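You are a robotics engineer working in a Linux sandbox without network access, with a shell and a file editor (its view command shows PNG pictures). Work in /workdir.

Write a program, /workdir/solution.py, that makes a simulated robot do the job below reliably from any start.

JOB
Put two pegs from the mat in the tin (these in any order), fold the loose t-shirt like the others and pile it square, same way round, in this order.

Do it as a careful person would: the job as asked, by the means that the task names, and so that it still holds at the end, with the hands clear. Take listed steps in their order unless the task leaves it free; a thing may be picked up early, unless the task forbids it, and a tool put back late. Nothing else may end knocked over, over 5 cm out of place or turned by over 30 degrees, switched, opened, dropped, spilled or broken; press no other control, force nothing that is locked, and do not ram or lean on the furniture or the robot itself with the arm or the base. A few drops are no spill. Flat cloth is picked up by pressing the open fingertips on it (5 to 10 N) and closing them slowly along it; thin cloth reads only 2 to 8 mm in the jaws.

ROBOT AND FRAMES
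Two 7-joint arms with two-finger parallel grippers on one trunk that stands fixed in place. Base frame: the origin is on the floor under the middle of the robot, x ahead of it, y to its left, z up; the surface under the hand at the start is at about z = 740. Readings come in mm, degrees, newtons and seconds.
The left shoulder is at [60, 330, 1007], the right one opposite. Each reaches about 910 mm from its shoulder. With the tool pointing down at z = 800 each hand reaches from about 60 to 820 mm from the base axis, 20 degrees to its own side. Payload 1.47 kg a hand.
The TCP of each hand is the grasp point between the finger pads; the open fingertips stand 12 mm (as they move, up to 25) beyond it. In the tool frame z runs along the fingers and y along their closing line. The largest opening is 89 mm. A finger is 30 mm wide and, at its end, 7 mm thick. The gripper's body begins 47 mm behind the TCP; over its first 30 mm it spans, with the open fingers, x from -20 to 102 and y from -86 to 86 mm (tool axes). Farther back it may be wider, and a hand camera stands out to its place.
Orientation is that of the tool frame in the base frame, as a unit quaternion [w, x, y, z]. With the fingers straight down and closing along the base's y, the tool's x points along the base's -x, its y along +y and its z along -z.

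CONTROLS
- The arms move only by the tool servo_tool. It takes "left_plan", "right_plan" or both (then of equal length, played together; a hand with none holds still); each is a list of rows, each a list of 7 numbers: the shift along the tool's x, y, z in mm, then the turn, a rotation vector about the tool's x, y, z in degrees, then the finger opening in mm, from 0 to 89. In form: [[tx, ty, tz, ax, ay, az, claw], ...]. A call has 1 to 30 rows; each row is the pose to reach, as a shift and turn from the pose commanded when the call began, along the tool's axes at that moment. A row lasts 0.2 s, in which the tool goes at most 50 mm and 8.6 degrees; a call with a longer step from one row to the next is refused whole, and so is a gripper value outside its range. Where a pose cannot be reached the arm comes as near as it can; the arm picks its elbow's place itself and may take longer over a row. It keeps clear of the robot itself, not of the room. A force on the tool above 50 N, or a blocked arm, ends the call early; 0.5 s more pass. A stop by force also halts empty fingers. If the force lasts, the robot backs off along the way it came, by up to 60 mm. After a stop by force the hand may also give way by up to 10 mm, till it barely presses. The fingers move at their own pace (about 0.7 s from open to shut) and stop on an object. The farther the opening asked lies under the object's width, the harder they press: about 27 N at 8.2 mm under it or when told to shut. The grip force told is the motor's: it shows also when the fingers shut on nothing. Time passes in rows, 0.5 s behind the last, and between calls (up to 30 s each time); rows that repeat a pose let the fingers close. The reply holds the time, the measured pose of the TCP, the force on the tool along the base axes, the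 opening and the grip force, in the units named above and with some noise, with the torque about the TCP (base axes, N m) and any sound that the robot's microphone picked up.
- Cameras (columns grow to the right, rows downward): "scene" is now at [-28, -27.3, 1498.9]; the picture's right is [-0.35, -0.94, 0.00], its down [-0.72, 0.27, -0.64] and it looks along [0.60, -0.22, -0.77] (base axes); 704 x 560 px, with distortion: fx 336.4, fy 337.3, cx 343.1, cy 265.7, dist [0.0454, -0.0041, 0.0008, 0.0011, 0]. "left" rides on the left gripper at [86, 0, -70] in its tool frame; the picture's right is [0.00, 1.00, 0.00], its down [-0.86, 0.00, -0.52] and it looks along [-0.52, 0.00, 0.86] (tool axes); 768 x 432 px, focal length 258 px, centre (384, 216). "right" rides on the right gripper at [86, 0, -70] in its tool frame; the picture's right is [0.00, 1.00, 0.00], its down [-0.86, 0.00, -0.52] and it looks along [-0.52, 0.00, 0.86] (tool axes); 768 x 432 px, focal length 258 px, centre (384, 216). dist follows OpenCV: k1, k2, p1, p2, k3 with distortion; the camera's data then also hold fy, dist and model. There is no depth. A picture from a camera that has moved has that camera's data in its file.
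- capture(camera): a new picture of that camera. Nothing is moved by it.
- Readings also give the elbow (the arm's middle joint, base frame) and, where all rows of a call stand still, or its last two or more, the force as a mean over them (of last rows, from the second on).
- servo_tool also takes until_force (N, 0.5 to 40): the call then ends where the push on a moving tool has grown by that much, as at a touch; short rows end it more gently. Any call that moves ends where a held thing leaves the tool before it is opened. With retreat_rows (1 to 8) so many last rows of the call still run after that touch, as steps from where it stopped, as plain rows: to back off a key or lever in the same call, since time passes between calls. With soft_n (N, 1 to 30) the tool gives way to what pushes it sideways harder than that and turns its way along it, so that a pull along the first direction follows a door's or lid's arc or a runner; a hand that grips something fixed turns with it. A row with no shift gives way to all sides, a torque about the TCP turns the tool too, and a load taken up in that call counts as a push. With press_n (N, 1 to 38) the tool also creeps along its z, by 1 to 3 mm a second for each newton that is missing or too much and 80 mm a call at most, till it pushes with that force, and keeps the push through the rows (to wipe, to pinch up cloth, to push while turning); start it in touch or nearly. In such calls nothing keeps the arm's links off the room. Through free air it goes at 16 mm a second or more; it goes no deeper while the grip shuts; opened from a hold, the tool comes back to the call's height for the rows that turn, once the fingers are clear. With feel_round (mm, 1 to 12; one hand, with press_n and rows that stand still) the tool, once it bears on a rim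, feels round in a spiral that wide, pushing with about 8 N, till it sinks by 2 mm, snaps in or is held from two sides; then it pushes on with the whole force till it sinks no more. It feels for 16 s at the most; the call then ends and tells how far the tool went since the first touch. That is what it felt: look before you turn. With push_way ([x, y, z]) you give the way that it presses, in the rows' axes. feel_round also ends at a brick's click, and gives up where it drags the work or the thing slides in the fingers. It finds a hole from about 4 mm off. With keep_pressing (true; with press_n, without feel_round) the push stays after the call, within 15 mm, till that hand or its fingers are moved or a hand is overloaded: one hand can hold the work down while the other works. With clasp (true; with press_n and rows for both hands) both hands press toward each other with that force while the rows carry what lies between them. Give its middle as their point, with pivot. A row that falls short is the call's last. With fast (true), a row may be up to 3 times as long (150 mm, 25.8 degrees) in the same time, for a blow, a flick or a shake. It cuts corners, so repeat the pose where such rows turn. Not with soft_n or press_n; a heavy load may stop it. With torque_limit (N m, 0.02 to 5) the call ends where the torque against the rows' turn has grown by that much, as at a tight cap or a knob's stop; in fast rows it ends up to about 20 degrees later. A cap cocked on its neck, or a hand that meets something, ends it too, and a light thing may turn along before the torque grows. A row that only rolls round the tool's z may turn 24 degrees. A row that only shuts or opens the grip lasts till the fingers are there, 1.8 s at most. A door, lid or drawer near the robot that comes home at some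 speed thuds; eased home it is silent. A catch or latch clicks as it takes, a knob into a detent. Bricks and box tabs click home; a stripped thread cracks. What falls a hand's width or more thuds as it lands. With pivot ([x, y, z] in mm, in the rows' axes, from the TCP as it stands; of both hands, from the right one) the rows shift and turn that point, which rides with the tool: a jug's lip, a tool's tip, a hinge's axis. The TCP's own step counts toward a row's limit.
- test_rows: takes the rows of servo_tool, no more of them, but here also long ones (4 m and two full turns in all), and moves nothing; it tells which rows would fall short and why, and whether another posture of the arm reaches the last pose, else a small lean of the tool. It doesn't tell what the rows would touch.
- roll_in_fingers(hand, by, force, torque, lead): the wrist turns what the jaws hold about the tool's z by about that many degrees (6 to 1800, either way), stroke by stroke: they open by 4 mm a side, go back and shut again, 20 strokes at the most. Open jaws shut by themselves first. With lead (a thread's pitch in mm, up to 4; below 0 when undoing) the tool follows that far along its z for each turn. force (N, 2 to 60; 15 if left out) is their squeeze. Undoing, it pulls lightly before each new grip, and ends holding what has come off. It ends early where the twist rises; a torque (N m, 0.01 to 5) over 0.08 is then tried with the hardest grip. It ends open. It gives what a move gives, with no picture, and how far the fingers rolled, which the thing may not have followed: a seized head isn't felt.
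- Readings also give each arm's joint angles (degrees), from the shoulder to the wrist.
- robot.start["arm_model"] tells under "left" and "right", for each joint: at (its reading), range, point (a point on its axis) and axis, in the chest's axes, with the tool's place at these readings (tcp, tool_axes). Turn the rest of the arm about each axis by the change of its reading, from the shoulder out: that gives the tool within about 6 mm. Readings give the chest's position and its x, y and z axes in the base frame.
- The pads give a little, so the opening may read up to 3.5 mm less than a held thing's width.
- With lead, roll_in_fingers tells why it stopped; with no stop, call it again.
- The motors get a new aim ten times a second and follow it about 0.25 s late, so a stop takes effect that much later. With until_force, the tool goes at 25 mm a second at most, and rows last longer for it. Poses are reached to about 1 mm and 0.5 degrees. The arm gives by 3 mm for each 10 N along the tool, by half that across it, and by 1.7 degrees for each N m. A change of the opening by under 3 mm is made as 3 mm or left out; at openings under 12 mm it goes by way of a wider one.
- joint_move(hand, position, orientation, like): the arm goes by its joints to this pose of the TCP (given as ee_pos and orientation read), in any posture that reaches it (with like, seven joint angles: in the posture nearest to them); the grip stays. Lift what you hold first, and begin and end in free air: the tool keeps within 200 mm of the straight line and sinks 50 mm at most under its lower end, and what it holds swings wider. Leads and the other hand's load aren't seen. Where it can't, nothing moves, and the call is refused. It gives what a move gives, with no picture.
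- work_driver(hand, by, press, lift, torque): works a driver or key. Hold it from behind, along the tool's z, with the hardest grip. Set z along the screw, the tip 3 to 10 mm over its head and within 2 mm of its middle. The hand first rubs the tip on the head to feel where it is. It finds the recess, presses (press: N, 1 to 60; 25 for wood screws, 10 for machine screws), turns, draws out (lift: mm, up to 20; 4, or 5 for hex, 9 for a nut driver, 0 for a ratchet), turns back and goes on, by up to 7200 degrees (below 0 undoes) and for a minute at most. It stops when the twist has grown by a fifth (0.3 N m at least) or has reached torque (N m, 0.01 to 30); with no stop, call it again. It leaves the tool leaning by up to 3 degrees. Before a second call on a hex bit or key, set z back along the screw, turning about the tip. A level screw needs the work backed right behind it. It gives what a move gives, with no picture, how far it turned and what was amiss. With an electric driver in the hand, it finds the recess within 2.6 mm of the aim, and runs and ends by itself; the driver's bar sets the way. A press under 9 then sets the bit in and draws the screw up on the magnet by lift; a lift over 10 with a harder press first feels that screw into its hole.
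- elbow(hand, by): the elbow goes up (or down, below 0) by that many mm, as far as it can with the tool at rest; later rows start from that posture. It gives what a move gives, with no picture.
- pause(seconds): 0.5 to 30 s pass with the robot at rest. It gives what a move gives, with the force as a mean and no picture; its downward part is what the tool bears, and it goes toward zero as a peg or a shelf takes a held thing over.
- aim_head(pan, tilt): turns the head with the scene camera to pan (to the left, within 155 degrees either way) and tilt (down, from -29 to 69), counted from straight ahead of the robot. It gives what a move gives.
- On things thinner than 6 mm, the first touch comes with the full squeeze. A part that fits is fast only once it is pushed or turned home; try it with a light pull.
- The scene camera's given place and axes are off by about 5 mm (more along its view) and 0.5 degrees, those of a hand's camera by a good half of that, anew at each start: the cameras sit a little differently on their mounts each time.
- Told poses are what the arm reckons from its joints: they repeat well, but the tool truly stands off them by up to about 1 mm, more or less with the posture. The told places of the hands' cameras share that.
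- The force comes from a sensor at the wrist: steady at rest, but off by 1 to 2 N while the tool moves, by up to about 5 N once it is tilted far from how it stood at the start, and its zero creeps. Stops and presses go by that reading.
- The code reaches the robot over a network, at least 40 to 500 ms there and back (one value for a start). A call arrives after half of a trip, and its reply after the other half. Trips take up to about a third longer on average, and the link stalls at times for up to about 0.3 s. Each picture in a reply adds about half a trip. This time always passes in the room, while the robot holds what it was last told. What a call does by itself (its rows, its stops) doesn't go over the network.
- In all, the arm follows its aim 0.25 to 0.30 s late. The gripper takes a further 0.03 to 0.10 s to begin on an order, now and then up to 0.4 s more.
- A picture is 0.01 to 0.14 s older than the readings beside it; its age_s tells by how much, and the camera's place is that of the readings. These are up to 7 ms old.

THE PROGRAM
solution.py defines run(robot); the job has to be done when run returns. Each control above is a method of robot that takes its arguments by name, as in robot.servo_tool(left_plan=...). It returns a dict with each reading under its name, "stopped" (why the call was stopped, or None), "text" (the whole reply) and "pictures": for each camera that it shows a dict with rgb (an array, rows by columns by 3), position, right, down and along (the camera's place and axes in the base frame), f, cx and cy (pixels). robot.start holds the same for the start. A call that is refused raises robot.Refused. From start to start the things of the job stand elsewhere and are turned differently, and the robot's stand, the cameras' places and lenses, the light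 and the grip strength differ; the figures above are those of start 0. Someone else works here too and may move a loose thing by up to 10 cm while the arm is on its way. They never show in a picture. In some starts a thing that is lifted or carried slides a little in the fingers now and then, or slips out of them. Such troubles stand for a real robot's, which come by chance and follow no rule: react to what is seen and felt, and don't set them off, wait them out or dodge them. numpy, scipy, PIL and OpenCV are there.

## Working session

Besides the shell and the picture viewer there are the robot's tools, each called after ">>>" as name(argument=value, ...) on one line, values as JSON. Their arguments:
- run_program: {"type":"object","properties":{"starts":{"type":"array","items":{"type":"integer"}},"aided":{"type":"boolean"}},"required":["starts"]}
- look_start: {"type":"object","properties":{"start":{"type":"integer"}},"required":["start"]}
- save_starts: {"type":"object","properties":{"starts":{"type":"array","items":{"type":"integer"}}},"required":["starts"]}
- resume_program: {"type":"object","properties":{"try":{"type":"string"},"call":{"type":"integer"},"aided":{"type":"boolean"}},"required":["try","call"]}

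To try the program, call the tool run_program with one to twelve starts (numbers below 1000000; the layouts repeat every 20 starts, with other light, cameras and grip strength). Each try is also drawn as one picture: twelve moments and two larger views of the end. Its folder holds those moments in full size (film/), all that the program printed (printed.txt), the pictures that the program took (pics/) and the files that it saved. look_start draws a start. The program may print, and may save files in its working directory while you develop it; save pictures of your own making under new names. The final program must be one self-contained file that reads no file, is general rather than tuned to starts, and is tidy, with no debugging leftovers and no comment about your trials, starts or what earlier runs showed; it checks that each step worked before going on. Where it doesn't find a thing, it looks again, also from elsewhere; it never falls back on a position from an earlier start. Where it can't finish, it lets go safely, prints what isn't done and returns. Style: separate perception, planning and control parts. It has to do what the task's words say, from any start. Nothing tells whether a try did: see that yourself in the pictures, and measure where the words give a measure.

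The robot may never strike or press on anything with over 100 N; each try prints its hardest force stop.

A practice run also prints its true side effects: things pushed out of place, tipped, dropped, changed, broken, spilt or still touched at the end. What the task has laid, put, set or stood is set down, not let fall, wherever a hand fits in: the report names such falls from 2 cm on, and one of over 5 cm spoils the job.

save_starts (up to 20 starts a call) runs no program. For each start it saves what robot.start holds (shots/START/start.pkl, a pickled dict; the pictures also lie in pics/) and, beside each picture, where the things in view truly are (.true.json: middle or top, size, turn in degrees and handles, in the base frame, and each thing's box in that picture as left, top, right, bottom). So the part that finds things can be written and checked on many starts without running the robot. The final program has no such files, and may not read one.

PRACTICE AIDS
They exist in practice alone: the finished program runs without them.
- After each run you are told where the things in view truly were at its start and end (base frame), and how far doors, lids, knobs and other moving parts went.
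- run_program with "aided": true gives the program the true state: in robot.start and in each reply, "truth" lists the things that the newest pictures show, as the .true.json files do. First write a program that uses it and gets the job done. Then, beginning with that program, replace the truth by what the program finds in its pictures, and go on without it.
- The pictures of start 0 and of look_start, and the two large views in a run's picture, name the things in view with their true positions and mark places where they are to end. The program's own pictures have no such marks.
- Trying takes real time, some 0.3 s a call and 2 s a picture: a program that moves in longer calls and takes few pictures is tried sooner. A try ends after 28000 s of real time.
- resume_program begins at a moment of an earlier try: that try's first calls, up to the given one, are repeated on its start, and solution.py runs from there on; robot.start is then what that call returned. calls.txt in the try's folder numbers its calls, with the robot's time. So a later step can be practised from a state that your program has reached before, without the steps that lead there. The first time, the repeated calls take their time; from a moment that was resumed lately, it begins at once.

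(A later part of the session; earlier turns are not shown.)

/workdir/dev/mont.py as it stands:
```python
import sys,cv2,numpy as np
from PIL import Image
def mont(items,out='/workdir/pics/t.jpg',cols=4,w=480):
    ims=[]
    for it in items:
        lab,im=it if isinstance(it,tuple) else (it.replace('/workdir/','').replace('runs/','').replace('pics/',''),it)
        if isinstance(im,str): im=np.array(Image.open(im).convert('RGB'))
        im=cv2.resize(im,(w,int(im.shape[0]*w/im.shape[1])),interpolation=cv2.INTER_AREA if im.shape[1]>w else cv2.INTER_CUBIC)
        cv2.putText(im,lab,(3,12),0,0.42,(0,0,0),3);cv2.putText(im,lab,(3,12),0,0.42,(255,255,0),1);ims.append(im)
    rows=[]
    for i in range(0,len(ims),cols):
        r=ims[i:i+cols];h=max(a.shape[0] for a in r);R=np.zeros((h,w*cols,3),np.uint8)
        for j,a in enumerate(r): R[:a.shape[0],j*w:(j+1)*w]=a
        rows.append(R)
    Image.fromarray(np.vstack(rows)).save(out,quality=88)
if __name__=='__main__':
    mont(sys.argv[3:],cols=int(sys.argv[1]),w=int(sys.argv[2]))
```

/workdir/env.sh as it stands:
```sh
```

View /workdir/pics/t.jpg

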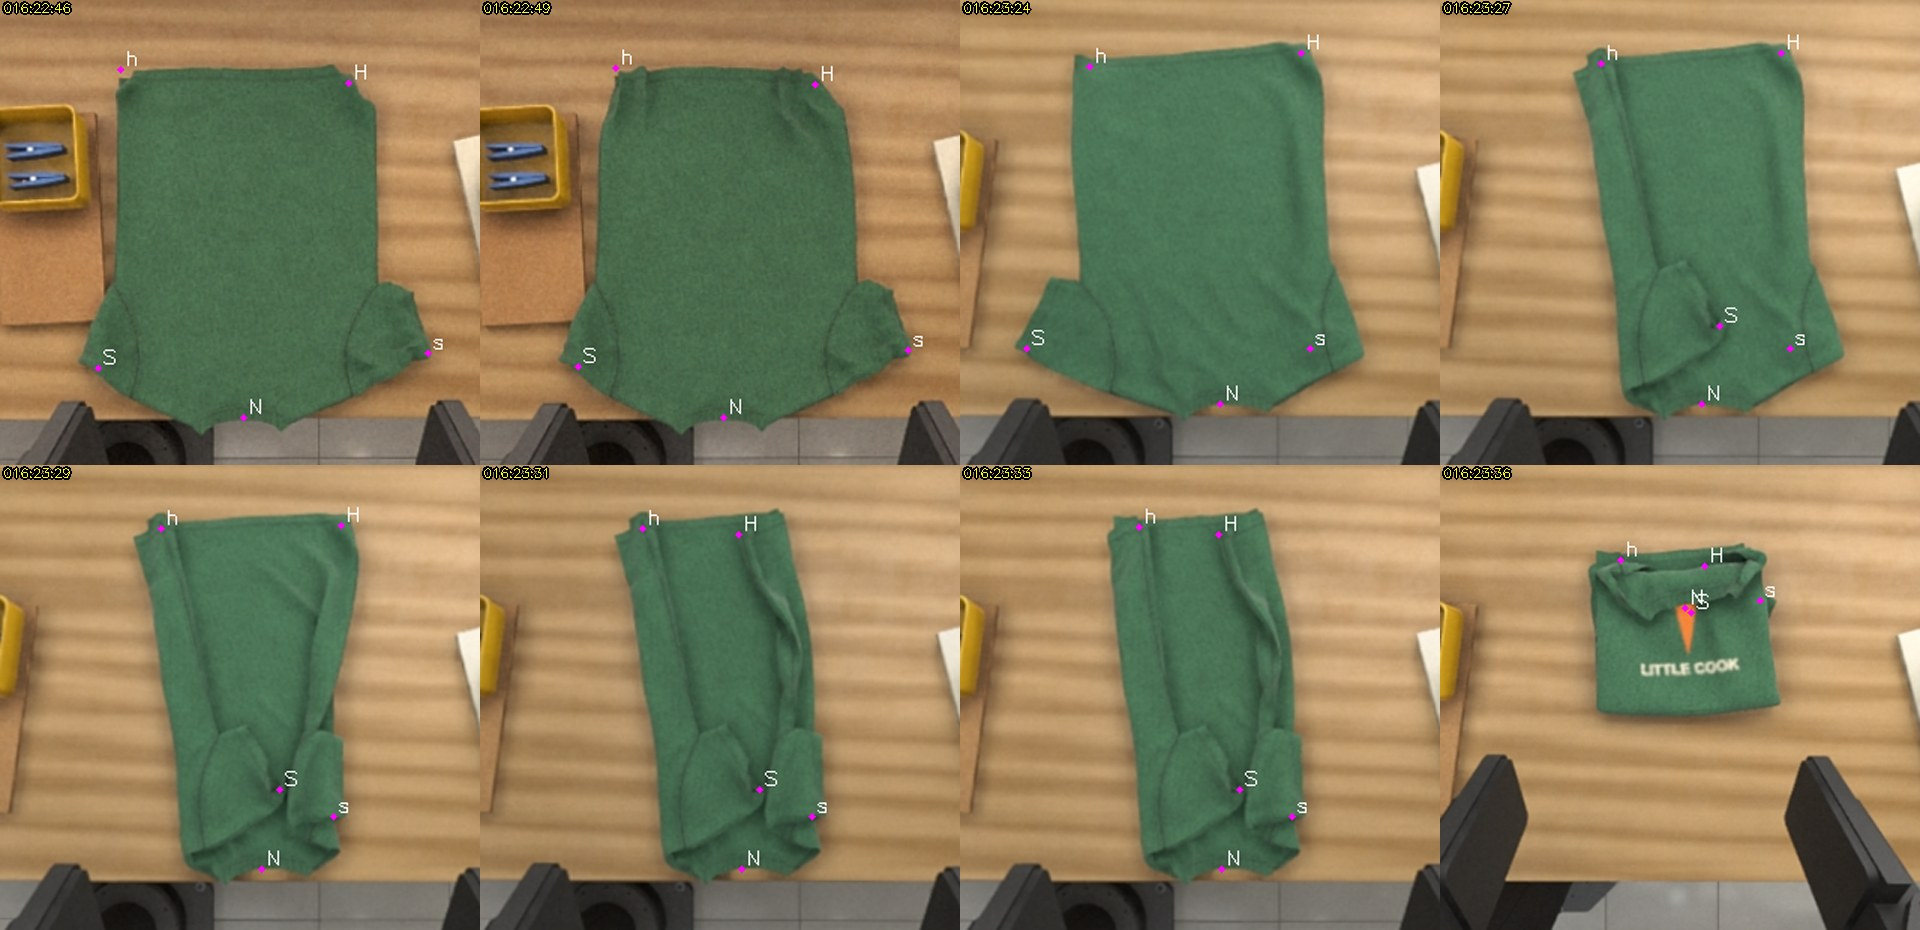

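```bash
cd /workdir; . ./env.sh; nproc; uptime; for r in 009_start8 010_start11; do echo == $r; grep -E "fold_in_half|fold_over|half" runs/$r/log.txt | cut -c1-230; done; grep -E "fold_in_half|c13[2-4]\]" runs/016_start23/log.txt | cut -c1-260; ls runs/010_start11/*.png runs/009_start8/*.png | xargs -n1 basename | tr '\n' ' '; sed -n '/def fold_in_half/,/# ---- piling/p' tmp/parts_v3/5_job.py; for s in 30 27 25; do grep -A1 -E "pic r0(31|48|38|49|55)_spread" runs/016_start$s/log.txt | cut -c1-150; done
```

```text
2
 22:59:14 up  7:16,  0 users,  load average: 0.06, 0.08, 0.03
== 009_start8
[254|146.1|c23] fold_in_half.pinch 6 fast l [334,-218,844] gap 26.0 F [0.3,0.6,0.1] q [56,32,1,95,25,51,87]; r [342,-459,845] gap 25.6 F [-0.1,-0.2,0.2] q [-18,-4,-10,142,6,62,13]; 
[265|147.4|c24] fold_in_half.pinch 3 l [336,-217,775] gap 26.0 F [0.2,0.4,0.1] q [56,39,2,97,27,43,83]; r [341,-460,776] gap 25.6 F [-0.7,-0.3,0.9] q [-18,6,-10,144,9,49,10]; 
[305|149.5|c25] fold_in_half.pinch 7 press_n l [345,-227,772] gap 4.4 F [-1.5,1.9,7.2] q [56,42,2,93,26,44,84]; 
[351|151.7|c26] fold_in_half.pinch 7 press_n r [351,-451,773] gap 2.8 F [-1.2,-0.8,6.4] q [-17,7,-9,144,10,49,10]; 
[381|153.4|c27] fold_in_half 5 l [289,-220,781] gap 3.6 F [0.8,0.7,-0.2] q [67,30,0,115,25,18,89]; r [294,-456,784] gap 2.8 F [-0.3,-0.5,0.3] q [-24,-7,-14,159,21,42,-10]; 
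[421|157.6|c29] fold_in_half 15 l [686,-213,784] gap 3.2 F [0.6,0.3,0.1] q [35,69,9,55,32,19,54]; r [701,-456,789] gap 2.8 F [-0.8,-0.7,0.6] q [-15,53,-3,67,23,68,17]; 
[440|160.2|c31] fold_in_half.let_go 3 l [671,-184,844] gap 22.4 F [0.5,0.0,-0.3] q [32,55,11,72,34,17,51]; r [701,-473,860] gap 21.6 F [-0.3,-0.6,0.2] q [-17,50,-4,61,22,77,19]; 
[445|163.3|c32] fold_in_half.look_at_shirt 8 fast l [400,90,1002] gap 88.8 F [0.0,0.6,-0.2] q [29,-11,6,123,1,68,-11]; r [380,-401,1200] gap 88.8 F [-1.0,-0.4,0.5] q [-14,-49,-2,129,7,70,-17]; 
[447|163.3|c33]   pic r010_fold_in_half [[682, -180, 744], [681, -499, 741], [674, -531, 752], [662, -251, 760], [761, -321, 742]] 0.36 777.0
== 010_start11
[140|164.2|c23] fold_in_half.pinch 6 fast l [293,-292,846] gap 26.0 F [-0.1,-0.1,-0.3] q [64,39,0,85,24,50,100]; r [329,-501,845] gap 25.5 F [-0.4,0.4,-0.3] q [-6,-2,-28,139,1,62,6]; 
[145|165.6|c24] fold_in_half.pinch 3 l [295,-291,775] gap 26.0 F [-0.2,-0.1,0.0] q [64,46,1,86,26,42,97]; r [328,-502,775] gap 25.5 F [0.0,0.4,-0.2] q [-7,9,-27,142,8,50,0]; 
[159|167.8|c25] fold_in_half.pinch 7 press_n l [305,-300,770] gap 3.2 F [-1.6,1.4,7.9] q [63,49,1,82,25,43,97]; 
[175|170.0|c26] fold_in_half.pinch 7 press_n r [337,-493,771] gap 4.0 F [-1.3,-1.2,6.8] q [-6,10,-26,142,9,49,1]; 
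[189|171.8|c27] fold_in_half 5 l [256,-297,780] gap 2.8 F [0.1,0.0,0.0] q [76,39,-4,100,22,24,105]; r [287,-503,783] gap 3.2 F [-0.2,0.3,0.3] q [-15,-2,-30,154,18,45,-20]; 
[227|176.9|c29] fold_in_half 15 l [651,-255,786] gap 2.8 F [0.4,-0.5,0.0] q [40,70,8,55,31,18,63]; r [692,-466,792] gap 3.2 F [-0.2,0.5,0.4] q [-10,52,-13,69,31,69,7]; 
[246|180.0|c31] fold_in_half.let_go 3 l [637,-225,846] gap 22.0 F [0.0,-0.3,-0.5] q [37,55,10,72,34,15,60]; r [692,-483,862] gap 22.5 F [-0.1,0.2,0.5] q [-12,49,-13,63,29,78,9]; 
[250|183.4|c32] fold_in_half.look_at_shirt 8 fast l [400,90,1002] gap 88.8 F [-0.3,-0.3,-0.1] q [29,-11,5,123,1,68,-11]; r [380,-400,1201] gap 88.8 F [0.5,-0.7,0.3] q [-3,-50,-8,129,-1,70,-9]; 
[251|183.4|c33]   pic r010_fold_in_half [[650, -196, 749], [685, -502, 742], [718, -544, 748], [581, -289, 749], [736, -314, 742]] 0.39 783.0
[3291|263.8|c117] fold_in_half 6 l [270,-312,780] gap 4.5 F [0.3,-0.9,-0.6] q [68,42,3,95,11,24,112]; r [279,-476,783] gap 3.2 F [0.5,-0.3,-0.1] q [-13,-8,-30,159,16,43,-17]; 
[3457|268.7|c119] fold_in_half 15 l [660,-262,782] gap 4.5 F [0.7,-2.2,-1.2] q [33,74,23,56,21,4,61]; r [680,-433,792] gap 3.2 F [-0.3,-0.6,0.3] q [-7,47,-12,78,32,65,7]; 
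[3564|272.2|c121] fold_in_half.let_go 3 l [641,-228,837] gap 22.5 F [0.7,-2.4,-1.8] q [26,59,28,77,24,-1,58]; r [680,-449,862] gap 22.5 F [0.5,-0.7,-0.3] q [-9,43,-13,74,29,73,9]; 
[3752|293.3|c132] pile_up.slide_board 3 fast r [362,-887,864] gap 88.8 F [0.2,0.0,-0.3] q [-32,46,-44,80,34,68,-94]; 
[3754|295.0|c133] pile_up.slide_board 4 r [364,-888,766] gap 88.8 F [0.5,-0.2,0.0] q [-33,54,-40,82,39,58,-97]; 
[3766|299.9|c134] slide_board.press 26 press_n r [327,-548,758] gap 89.2 F [-2.2,1.1,8.0] q [27,7,-62,157,17,16,-54]; stopped in row 20 (right hand): the force on the tool passed its limit at 50 N (the readin
[3766|299.9|c134] ALL [('peg', [611.0, -11.0, 760.0], -98.0), ('tin', None, -97.0), ('peg', [573.0, -6.0, 760.0], -97.0), ('green t-s', [750.0, -322.0, 753.0], None), ('folded gr', [468.0, -499.0, 779.0], -83.0), ('cream lin', [473.0, -497.0, 744.0], -84.0), (
[3766|299.9|c134] Traceback (most recent call last):
[3766|299.9|c134] END
film.png r001_find_pile.png r002_find_pile.png r003_spread.png r005_fold_sides.png r007_fold_sides.png r010_fold_in_half.png r011_.png s004_fold_side.png s006_fold_side.png s008_fold_in_half.png s009_fold_in_half.png film.png r001_find_pile.png r002_find_pile.png r003_spread.png r005_fold_sides.png r007_fold_sides.png r010_fold_in_half.png r011_.png s004_fold_side.png s006_fold_side.png s008_fold_in_half.png s009_fold_in_half.png     def fold_in_half(self, frame, mask):
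        """Takes both shoulders, tows the hem into the left hand's reach and lays the collar over onto it."""
        arms = self.arms
        u, v = frame.local(GRID[mask]).T
        hem = np.percentile(v[np.abs(u) < 80], 99.7)
        grips = {hand: corner_grip(mask & (GRID[..., 0] > TABLE_NEAR), SIDE[hand] * frame.u - frame.v, 15, 26.0) for hand in HANDS}
        grips = {hand: grip._replace(lean=-20 * SIDE[hand] * across(grip.inward)) for hand, grip in grips.items()}
        arms.pinch(grips, prefer={hand: SIDE[hand] * 45 for hand in HANDS})
        held = {hand: frame.local(arms.fingertips(hand)[:2]) for hand in HANDS}
        travel = hem + 12 - 2 * np.mean([place[1] for place in held.values()])
        end = frame.world(held["left"] + (0, travel))
        tow = max(end[0] - left_reach(end[1], TABLE_Z + 30, 40), 0.0)

        def to(shift, z, rows=1):
            return {**{hand: dict(tips=at(frame.world(held[hand] + (SIDE[hand] * 4, shift - tow)), TABLE_Z + z), wish=(0, -20 * SIDE[hand]))
                       for hand in HANDS}, "rows": rows}

        arms.move(to(tow * 0.8, 20), to(0, 22, 3))
        arms.move(*(to(travel * (1 - math.cos(turn)) / 2, 27 + 90 * math.sin(turn)) for turn in np.linspace(0, math.pi, 16)[1:]))
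        arms.let_go(HANDS, 22)
        _, mask = self.look_at_shirt(TABLE_Z + 15)
        return frame, mask

    def carry(self, frame):
        """Takes the pack by its fold and lays it on the pile, which turns it face up."""
        arms = self.arms
        opening, margin, hang_lean, end_lean = CARRY
        _, mask = self.look_at_shirt(TABLE_Z + 12)
        pack = bounding_box(GRID[mask], frame.angle)
        grip = edge_grip(mask, pack.frame.world((0, pack.depth / 2)), -pack.frame.v, opening, margin)
        arms.pinch({"right": grip}, surface=TABLE_Z + 12, prefer={"right": -90.0})
        held = pack.frame.local(arms.fingertips("right")[:2])
        rest = held[1] + pack.depth / 2
        top, pile = self.pile.top, self.pile.frame
        yaw = arms.yaw("right") + wrap(pile.angle - pack.frame.angle)

        def over(place, v, z, rows, lean, **goal):
            tips = at(place.world((held[0], v)), z)
            return {"right": dict(tips=tips, lean=forward_lean(tips, place.v, lean), **goal), "rows": rows}

        far = self.pile.depth / 2
        arms.move(over(pack.frame, held[1] - 0.3 * rest, TABLE_Z + 0.6 * rest, 5, 0))
        arms.move(over(pack.frame, held[1] - 0.6 * rest, top + rest + 45, 5, 0))
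        arms.move(over(pile, far + 15, top + rest + 35, 14, hang_lean, yaw=yaw), {"rows": 2})
        arms.move(over(pile, far - 15, top + rest - 20, 2, hang_lean), over(pile, far - 0.6 * rest, top + 0.45 * rest, 5, end_lean))
        arms.move(over(pile, far - rest, top + 16, 5, end_lean))
        arms.let_go(["right"], 40)
        self.look_from("right", from_above(pile.origin - (40, 0), 420))

    def run(self):
        self.get_ready()
        if not self.put_pegs():
            print("Not done: the pegs are not both in the tin.")
        self.find_pile()
        flat = self.spread()
        if flat:
            self.carry(self.fold_in_half(*self.fold_sides(*flat)))


def run(robot):
    Job(robot).run()
[2490|170.8|c98]   pic r031_spread [[754, -183, 743], [752, -508, 742], [395, -540, 744], [411, -153, 741], [344, -337, 742]] 0.84 780.0
[2490|170.8|c98]   = find_hem F(293,-328,-1.5)
--
[3590|214.9|c118]   pic r038_spread [[408, -29, 750], [583, -317, 747], [339, -589, 741], [507, -129, 742], [454, -410, 742]] 0.53 767.0
[3590|214.9|c118]   = find_hem None
[4365|277.1|c149]   pic r048_spread [[762, -175, 742], [754, -460, 741], [406, -527, 747], [392, -126, 753], [331, -391, 742]] 0.86 770.0
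[4365|277.1|c149]   = find_hem F(261,-350,2.3)
--
[4955|323.9|c173]   pic r055_spread [[743, -157, 742], [738, -493, 749], [449, -533, 747], [393, -139, 751], [354, -420, 742]] 0.85 770.0
[4956|323.9|c173]   = find_hem F(277,-370,4.3)
[2422|170.7|c94]   pic r031_spread [[312, -76, 749], [487, -325, 756], [375, -594, 764], [625, -249, 744], [557, -516, 742]] 0.68 767.0
[2422|170.7|c94]   = find_hem None
--
[3619|225.9|c118]   pic r038_spread [[753, -169, 742], [731, -502, 741], [413, -519, 741], [387, -150, 753], [329, -424, 742]] 0.87 765.0
[3619|225.9|c118]   = find_hem F(281,-357,2.2)
--
[4819|301.0|c155]   pic r049_spread [[754, -169, 747], [754, -491, 742], [410, -525, 744], [382, -148, 745], [328, -429, 742]] 0.9 769.0
[4819|301.0|c155]   = find_hem F(294,-357,3.0)
```

```bash
cd /workdir; . ./env.sh; python3 dev/mont.py 3 660 runs/016_start20/r009*.png runs/016_start30/r031*.png runs/016_start27/r048*.png runs/009_start8/r01[01]*.png runs/010_start11/r011*.png
```

```text
(no output)
```

View /workdir/pics/t.jpg

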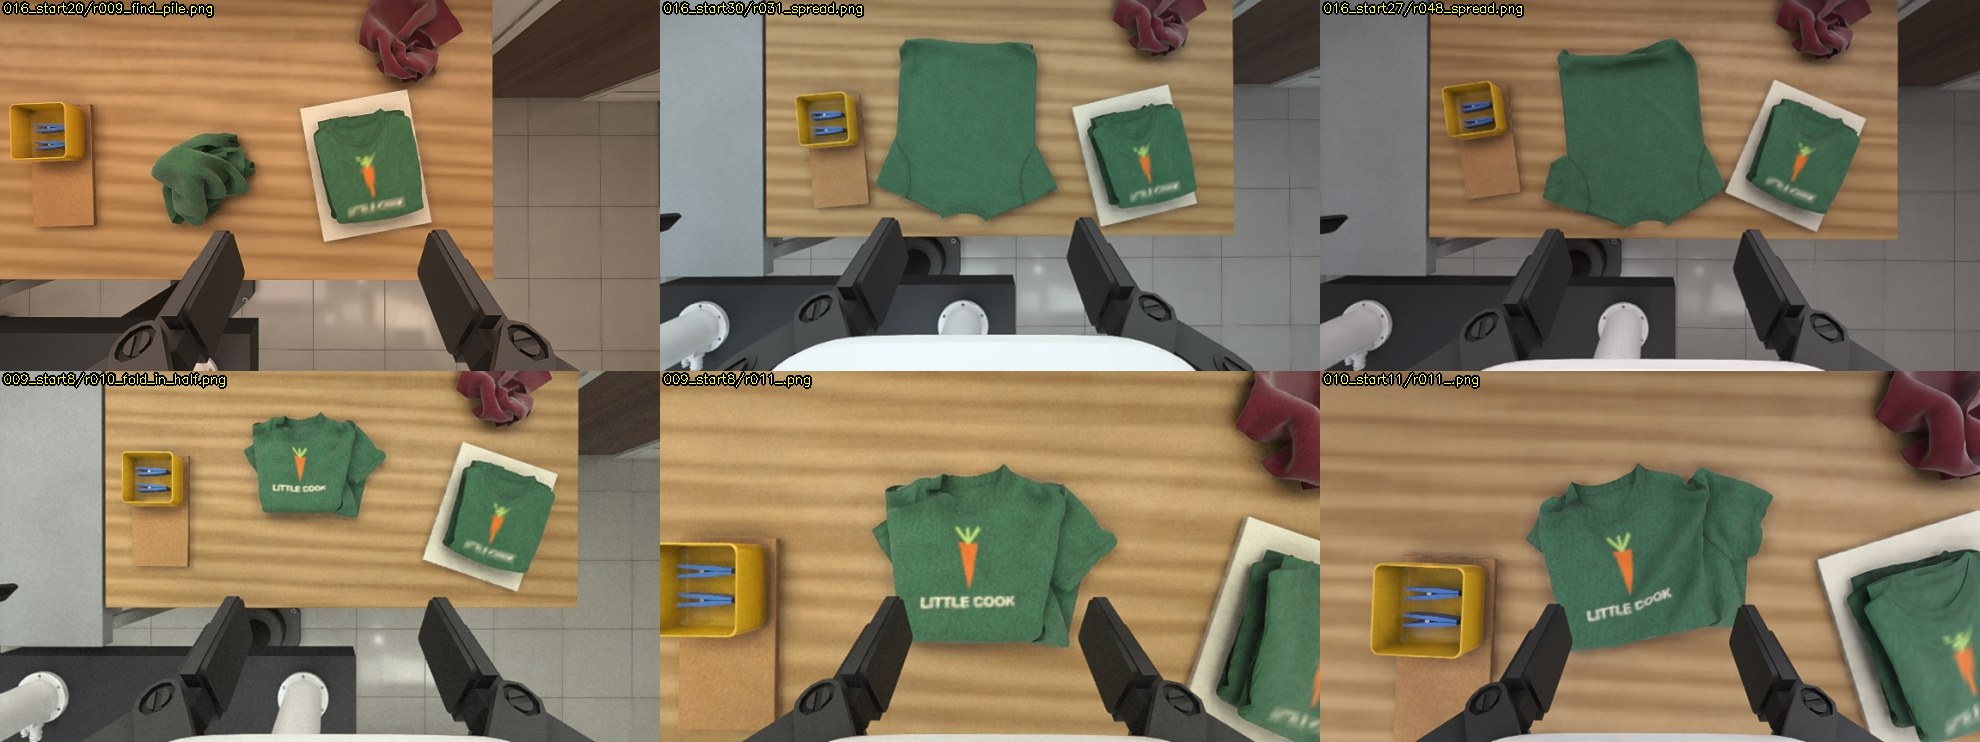

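```bash
cd /workdir; ls; wc -l parts/*; cat dev/build.sh; cat solution.py
```

```text
dev
env.sh
parts
pics
runs
shots
sim
solution.py
stamps
start0
tmp
  114 parts/1_geometry.py
  289 parts/2_perception.py
  220 parts/3_planning.py
  150 parts/4_control.py
  429 parts/5_job.py
 1202 total
cat /workdir/parts/[1-5]_*.py > /workdir/dev/core.py
import sys
def exp(spy,core):
    core.LIFT=(60,120)[spy.id%2]
    if spy.id%3==2: core.Job.fold_hem_ends=lambda *a:None
    job=core.Job(spy)
    try: job.run()
    finally:
        spy.log('ALL',[(t['name'][:9],t.get('centre'),t.get('yaw')) for t in spy.all])
def run(robot):
    sys.path.insert(0,'/workdir/dev')
    import spy
    spy.main(robot,exp,limit=5000)
```

```bash
cd /workdir; cat parts/1_geometry.py parts/2_perception.py
```

```text
"""Puts two pegs in the tin, then spreads, folds and piles the loose t-shirt.

Lengths are in mm, angles in degrees, places in the robot's base frame.
"""
import contextlib
import math
from collections import namedtuple

import cv2
import numpy as np
from scipy import ndimage
from scipy.spatial.transform import Rotation

HANDS = ("left", "right")
SIDE = {"left": 1.0, "right": -1.0}
SHOULDER = {"left": np.array([60.0, 330.0, 1007.0]), "right": np.array([60.0, -330.0, 1007.0])}
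TABLE_Z = 740.0
TABLE_NEAR, TABLE_LEFT, TABLE_RIGHT = 280.0, 175.0, -1020.0
BOARD_TOP = 8.0
TIN_RIM = 48.0
PEG_TOP = 22.0
PEG_SIZE = np.array([18.0, 74.0])

# Half of a flat t-shirt as (u, v): u runs across it, v from the top of the collar to the hem.
SHIRT_HALF = np.array([(0, 17), (20, 15), (40, 9), (57, 0), (148, 43), (268, 120), (216, 214), (177, 204),
                       (174, 490), (0, 490)], float)
NECK, SLEEVE_TIP, SLEEVE_FOOT, ARMPIT, HEM_END = SHIRT_HALF[[3, 5, 6, 7, 8]]
PRINT_V = 135.0


class Mishap(Exception):
    """A step did not go as planned, so the scene has to be looked at again."""


# ------------------------------------------------------------------ geometry

def unit(v):
    v = np.asarray(v, float)
    return v / max(np.linalg.norm(v), 1e-9)


def length(v):
    return float(np.linalg.norm(v))


def way(angle):
    return np.array([math.cos(math.radians(angle)), math.sin(math.radians(angle))])


def heading(v):
    return math.degrees(math.atan2(v[1], v[0]))


def wrap(angle, period=360.0):
    return (angle + period / 2) % period - period / 2


def across(v):
    return np.array([-v[1], v[0]])


def at(xy, z):
    return np.array([xy[0], xy[1], z], float)


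class Frame:
    """A place and a heading on the table: v runs along the heading, u to its left."""

    def __init__(self, origin, angle):
        self.origin, self.angle = np.asarray(origin, float), float(angle)
        self.v = way(angle)
        self.u = across(self.v)

    def world(self, uv):
        return self.origin + np.asarray(uv, float) @ np.array([self.u, self.v])

    def local(self, xy):
        return (np.asarray(xy, float) - self.origin) @ np.array([self.u, self.v]).T


Box = namedtuple("Box", "frame width depth")


def box_corners(box, margin=0.0):
    half = np.array([box.width / 2 + margin, box.depth / 2 + margin])
    return box.frame.world(half * [(-1, -1), (1, -1), (1, 1), (-1, 1)])


def gap_to(box, points):
    """How far points lie outside a box."""
    beyond = np.abs(box.frame.local(points)) - (box.width / 2, box.depth / 2)
    return np.linalg.norm(np.maximum(beyond, 0), axis=-1)


def bounding_box(points, near_angle=None):
    """Smallest rectangle round the points, headed along its long side or nearest to a given angle."""
    centre, (depth, width), angle = cv2.minAreaRect(np.asarray(points, np.float32))
    turns = int(width > depth) if near_angle is None else round((near_angle - angle) / 90.0)
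    if turns % 2:
        depth, width = width, depth
    return Box(Frame(centre, wrap(angle + 90.0 * turns)), width, depth)


def bulk_box(points, near_angle):
    """The rectangle that the points fill, leaving out small ends that stick out."""
    def box_at(angle):
        frame = Frame((0, 0), angle)
        low, high = np.percentile(frame.local(points), [1, 99], axis=0)
        return Box(Frame(frame.world((low + high) / 2), wrap(angle)), *((high - low) / 0.98))

    rough = bounding_box(points, near_angle).frame.angle
    return min((box_at(rough + turn) for turn in np.arange(-15, 15.1, 0.5)), key=lambda box: box.width * box.depth)


# ---------------------------------------------------------------- perception

GRID_X, GRID_Y, CELL = 1000.0, 300.0, 2.0
GRID_SHAPE = (430, 700)

Pile = namedtuple("Pile", "frame width depth top")
Pattern = namedtuple("Pattern", "edge inside")
Fit = namedtuple("Fit", "frame error")


def to_world(cells):
    cells = np.asarray(cells, float)
    return np.stack([GRID_X - cells[..., 1] * CELL, GRID_Y - cells[..., 0] * CELL], -1)


def to_cells(points):
    points = np.asarray(points, float)
    return np.stack([(GRID_Y - points[..., 1]) / CELL, (GRID_X - points[..., 0]) / CELL], -1)


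GRID = to_world(np.stack(np.meshgrid(np.arange(GRID_SHAPE[1]), np.arange(GRID_SHAPE[0])), -1))
ON_TABLE = (GRID[..., 0] > TABLE_NEAR + 4) & (GRID[..., 1] > TABLE_RIGHT + 6) & (GRID[..., 1] < TABLE_LEFT - 6)


def project(picture, points):
    """Pixels at which a hand camera shows these points."""
    d = np.asarray(points, float) - picture["position"]
    depth = np.maximum(d @ np.asarray(picture["along"]), 1e-3)
    x, y = d @ np.asarray(picture["right"]) / depth, d @ np.asarray(picture["down"]) / depth
    if "dist" in picture:
        k1, k2, p1, p2, k3 = picture["dist"]
        r2 = np.minimum(x * x + y * y, 4.0)
        k = 1 + k1 * r2 + k2 * r2 ** 2 + k3 * r2 ** 3
        x, y = x * k + 2 * p1 * x * y + p2 * (r2 + 2 * x * x), y * k + p1 * (r2 + 2 * y * y) + 2 * p2 * x * y
    return np.stack([x * picture["f"] + picture["cx"], y * picture.get("fy", picture["f"]) + picture["cy"]], -1)


class View:
    """A picture as seen from straight above, true to scale at the height z."""

    def __init__(self, picture, z):
        self.z, self.eye = z, np.asarray(picture["position"], float)
        pixels = project(picture, np.dstack([GRID, np.full(GRID_SHAPE, z)])).clip(-1e4, 1e4).astype(np.float32)
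        self.rgb = cv2.remap(np.ascontiguousarray(picture["rgb"]), pixels, None, cv2.INTER_LINEAR)
        self.r, self.g, self.b = np.moveaxis(cv2.GaussianBlur(self.rgb, (0, 0), 0.7).astype(np.float32), -1, 0)

    def green(self):
        core = (self.g > 1.16 * self.r + 2) & (self.g > 1.02 * self.b)
        return grown(core, 4) & (self.g > self.r)

    def blue(self):
        return (self.b > 1.2 * self.r + 8) & (self.b > 1.1 * self.g)

    def yellow(self):
        return (self.b < 0.47 * self.g) & (self.g > 0.62 * self.r) & (self.r > self.g) & (self.r > 70)

    def orange(self):
        return (self.r > 1.55 * self.g) & (self.r > 2 * self.b) & (self.r > 70)

    def pale(self):
        return (self.b > 0.74 * self.r) & (self.r > 0.9 * self.g) & (self.r > 100)

    def shown_at(self, points):
        """Where points at other heights appear in this view."""
        d = np.asarray(points, float) - self.eye
        return self.eye[:2] + d[..., :2] * (self.z - self.eye[2]) / d[..., 2:]


def disc(radius):
    size = 2 * int(round(radius / CELL)) + 1
    return cv2.getStructuringElement(cv2.MORPH_ELLIPSE, (size, size))


def grown(mask, radius):
    return cv2.dilate(mask.astype(np.uint8), disc(radius)) > 0


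def shrunk(mask, radius):
    return cv2.erode(mask.astype(np.uint8), disc(radius)) > 0


def opened(mask, radius):
    return grown(shrunk(mask, radius), radius)


def blobs(mask, least_area):
    """The connected parts of a mask, largest first."""
    labels, _ = ndimage.label(mask)
    areas = np.bincount(labels.ravel())[1:] * CELL ** 2
    return [labels == i + 1 for i in np.argsort(-areas) if areas[i] >= least_area]


def hull_mask(points):
    mask = np.zeros(GRID_SHAPE, np.uint8)
    cv2.fillConvexPoly(mask, cv2.convexHull(np.round(to_cells(points)).astype(np.int32)), 1)
    return mask > 0


def outline(mask):
    contours, _ = cv2.findContours(mask.astype(np.uint8), cv2.RETR_EXTERNAL, cv2.CHAIN_APPROX_NONE)
    return to_world(max(contours, key=len)[:, 0])


def sample(image, points):
    cells = to_cells(points)
    return ndimage.map_coordinates(image, [cells[..., 1], cells[..., 0]], order=1, mode="nearest")


def signed_distance(mask):
    """Distance to the mask's edge, below zero inside it."""
    inside, outside = (cv2.distanceTransform(m.astype(np.uint8), cv2.DIST_L2, 5) for m in (mask, ~mask))
    return np.where(mask, 0.5 - inside, outside - 0.5) * CELL


def find_tin(picture):
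    view = View(picture, TABLE_Z + TIN_RIM)
    for blob in blobs(opened(view.yellow(), 2), 3500):
        box = bounding_box(GRID[blob], 0.0)
        if 100 < box.width < 150 and 100 < box.depth < 150:
            return box
    return None


def peg_among(points):
    """Which of the points lie in the peg-sized window that holds the most of them and cuts through the fewest."""
    windows = []
    for angle in range(0, 180, 5):
        local = Frame((0, 0), angle).local(points)
        beyond = (np.abs(local[None] - local[::3, None]) - PEG_SIZE / 2).max(-1)
        scores = 3 * (beyond < 3).sum(1) - 2 * (beyond < 9).sum(1)
        windows.append((scores.max(), beyond[scores.argmax()] < 3))
    return max(windows, key=lambda window: window[0])[1]


def find_pegs(picture):
    """Takes one peg after the other out of what is blue, so that pegs that touch are told apart."""
    blue = View(picture, TABLE_Z + PEG_TOP).blue() & ON_TABLE
    pegs = []
    for blob in blobs(grown(blue, 4), 700):
        points = GRID[blob & blue]
        while 400 < len(points) * CELL ** 2 < 8000:
            peg = bounding_box(points[peg_among(points)])
            pegs.append(peg)
            points = points[gap_to(peg, points) > 3]
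    return [peg for peg in pegs if peg.depth > 45]


def cloth_blobs(view, pile=None):
    """Outlines of green cloth with their prints filled in, leaving out the pile if it is given."""
    mask = view.green()
    if pile is not None:
        corners = box_corners(pile, 12.0)
        mask &= ~hull_mask(view.shown_at([at(c, z) for c in corners for z in (TABLE_Z + BOARD_TOP, pile.top)]))
    return [ndimage.binary_fill_holes(blob) for blob in blobs(opened(mask, 2), 2500)]


def find_motif(view, mask):
    """Middle of the orange motif on the shirt's chest."""
    found = blobs(view.orange() & grown(mask, 2), 300)
    return GRID[found[0]].mean(0) if found else None


def find_folded(picture, z):
    """The folded shirt that lies on the pale board: its box, headed to the collar, and its motif."""
    view = View(picture, z)
    for mask in cloth_blobs(view):
        motif = find_motif(view, mask)
        lettering = view.pale() & shrunk(mask, 4)
        on_board = (view.pale() & ON_TABLE)[grown(mask, 16) & ~grown(mask, 8)].mean() > 0.3
        if on_board and motif is not None and lettering.any():
            return bulk_box(GRID[mask], heading(motif - np.median(GRID[lettering], 0))), at(motif, z)
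    return None


def find_board(picture, near):
    """The pale board under the pile, headed like the frame `near`, which has to be roughly on it."""
    view = View(picture, TABLE_Z + BOARD_TOP)
    cloth = ndimage.binary_fill_holes(opened(view.green(), 2))
    around = (np.linalg.norm(GRID - near.origin, axis=2) < 330) & ON_TABLE & ~cloth
    margins = [blob for blob in blobs(opened(view.pale() & around, 2), 500) if (blob & grown(cloth, 14)).any()]
    box = bounding_box(GRID[np.any(margins, 0)], near.angle) if margins else None
    return box if box and 200 < box.width < 300 and 260 < box.depth < 360 else None


def crossing(eyes, points):
    """The point nearest to the lines of sight from the eyes through the points."""
    normals = [np.eye(3) - np.outer(unit(p - e), unit(p - e)) for e, p in zip(eyes, points)]
    return np.linalg.solve(sum(normals), sum(n @ e for n, e in zip(normals, eyes)))


def tip_at(mask, point, radius=40.0):
    """A point of the outline with the direction that leads into the cloth."""
    cloth = GRID[mask]
    return point, unit(cloth[np.linalg.norm(cloth - point, axis=1) < radius].mean(0) - point)


def loose_ends(mask):
    """The tips of the narrow parts that stick out of the cloth, largest first."""
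    beyond = signed_distance(opened(mask, 24))
    tips = [GRID[end][np.argmax(beyond[end])] for end in blobs(mask & (beyond > 2), 20)]
    return [tip_at(mask, tip) for tip in tips or outline(mask)[::80]]


def farthest_tip(mask, origin):
    edge = outline(mask)
    return tip_at(mask, edge[np.argmax(np.linalg.norm(edge - origin, axis=1))])


def outermost(mask, outward):
    edge = outline(mask)
    reach = edge @ unit(outward)
    return edge[reach > reach.max() - 3].mean(0)


def find_hem(mask):
    """The shirt's frame if the far end of the cloth is straight and square and as wide as its hem."""
    left, right = outermost(mask, (1, 1)), outermost(mask, (1, -1))
    end, half = Frame((left + right) / 2, heading(left - right) - 90), length(left - right) / 2
    u, v = end.local(outline(mask)).T
    edge, flanks = v[(np.abs(u) < half - 25) & (v > -100)], np.abs(u[(v < -30) & (v > -90)])
    if 140 < half < 190 and abs(end.angle) < 14 and edge.size and flanks.size:
        if -20 < edge.min() and edge.max() < 32 and 140 < flanks.min() and flanks.max() < 196:
            return Frame(end.world((0, np.median(edge) - HEM_END[1])), end.angle)
    return None


def both_halves(points):
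    points = np.asarray(points, float)
    return np.vstack([points * [-1, 1], points])


def along_edge(corners, count):
    return np.vstack([np.linspace(a, b, count) for a, b in zip(corners, corners[1:])])


def flank_pattern(side):
    """A sleeve and the side seam below it."""
    edge = np.vstack([along_edge([(205, 80), SLEEVE_TIP, SLEEVE_FOOT, ARMPIT], 5), along_edge([(177, 220), (175, 390)], 12)])
    return Pattern(edge * (side, 1), np.array([(200, 150), (150, 120), (140, 260), (155, 340)]) * (side, 1))


BODY = Pattern(both_halves(np.vstack([along_edge([*SHIRT_HALF[1:4], (110, 25)], 3), along_edge([(176, 230), HEM_END, (10, 490)], 9)])),
               both_halves([(60, v) for v in (80, 180, 280, 380)]))
STRIP = Pattern(both_halves(np.vstack([along_edge(SHIRT_HALF[1:4], 3), along_edge([(108, 60), (108, 470)], 14), [(20, 490), (60, 490)]])),
                BODY.inside)


def misfit(distance, pattern, poses):
    """Mean gap between a pattern and the cloth's outline; a pose is the place of the pattern's middle and its angle."""
    turn = np.radians(poses[:, 2:])

    def gaps(points):
        u, v = (points - pattern.edge.mean(0)).T
        x, y = poses[:, :1] + v * np.cos(turn) - u * np.sin(turn), poses[:, 1:2] + v * np.sin(turn) + u * np.cos(turn)
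        return sample(distance, np.stack([x, y], -1))

    return np.minimum(np.abs(gaps(pattern.edge)), 12).mean(1) + np.clip(gaps(pattern.inside), 0, 20).mean(1)


def fit_pattern(mask, pattern, frames):
    """The shirt's frame, near one of those given, in which the pattern fits the outline best, and the misfit."""
    distance, middle = signed_distance(mask), pattern.edge.mean(0)
    guesses = np.array([[*frame.world(middle), frame.angle] for frame in frames])
    steps = np.stack(np.meshgrid(*[np.arange(-2, 3)] * 3), -1).reshape(-1, 3) * [1, 1, 0.3]
    fits = []
    for pose in guesses[np.argsort(misfit(distance, pattern, guesses))[:8]]:
        for size in (4, 4, 2, 1, 0.5):
            poses = pose + steps * size
            errors = misfit(distance, pattern, poses)
            pose = poses[np.argmin(errors)]
        fits.append((errors.min(), tuple(pose)))
    error, (x, y, angle) = min(fits)
    return Fit(Frame(Frame((x, y), angle).world(-middle), wrap(angle)), error)


def find_flank(mask, side):
    """Tries the armpit and a point of the side seam on all pairs of points of the outline that are as far apart."""
    edge = outline(mask)[::2]
    pairs = np.argwhere(np.abs(np.linalg.norm(edge[None] - edge[:, None], axis=2) - 176) < 2.5)
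    seams = [Frame(edge[a], heading(edge[b] - edge[a])) for a, b in pairs]
    frames = [Frame(seam.world(-ARMPIT * (side, 1)), seam.angle) for seam in seams]
    return fit_pattern(mask, flank_pattern(side), frames) if frames else Fit(None, math.inf)


def is_face_up(view, mask, frame):
    motif = find_motif(view, mask)
    return motif is not None and length(frame.local(motif) - (0, PRINT_V)) < 45
```

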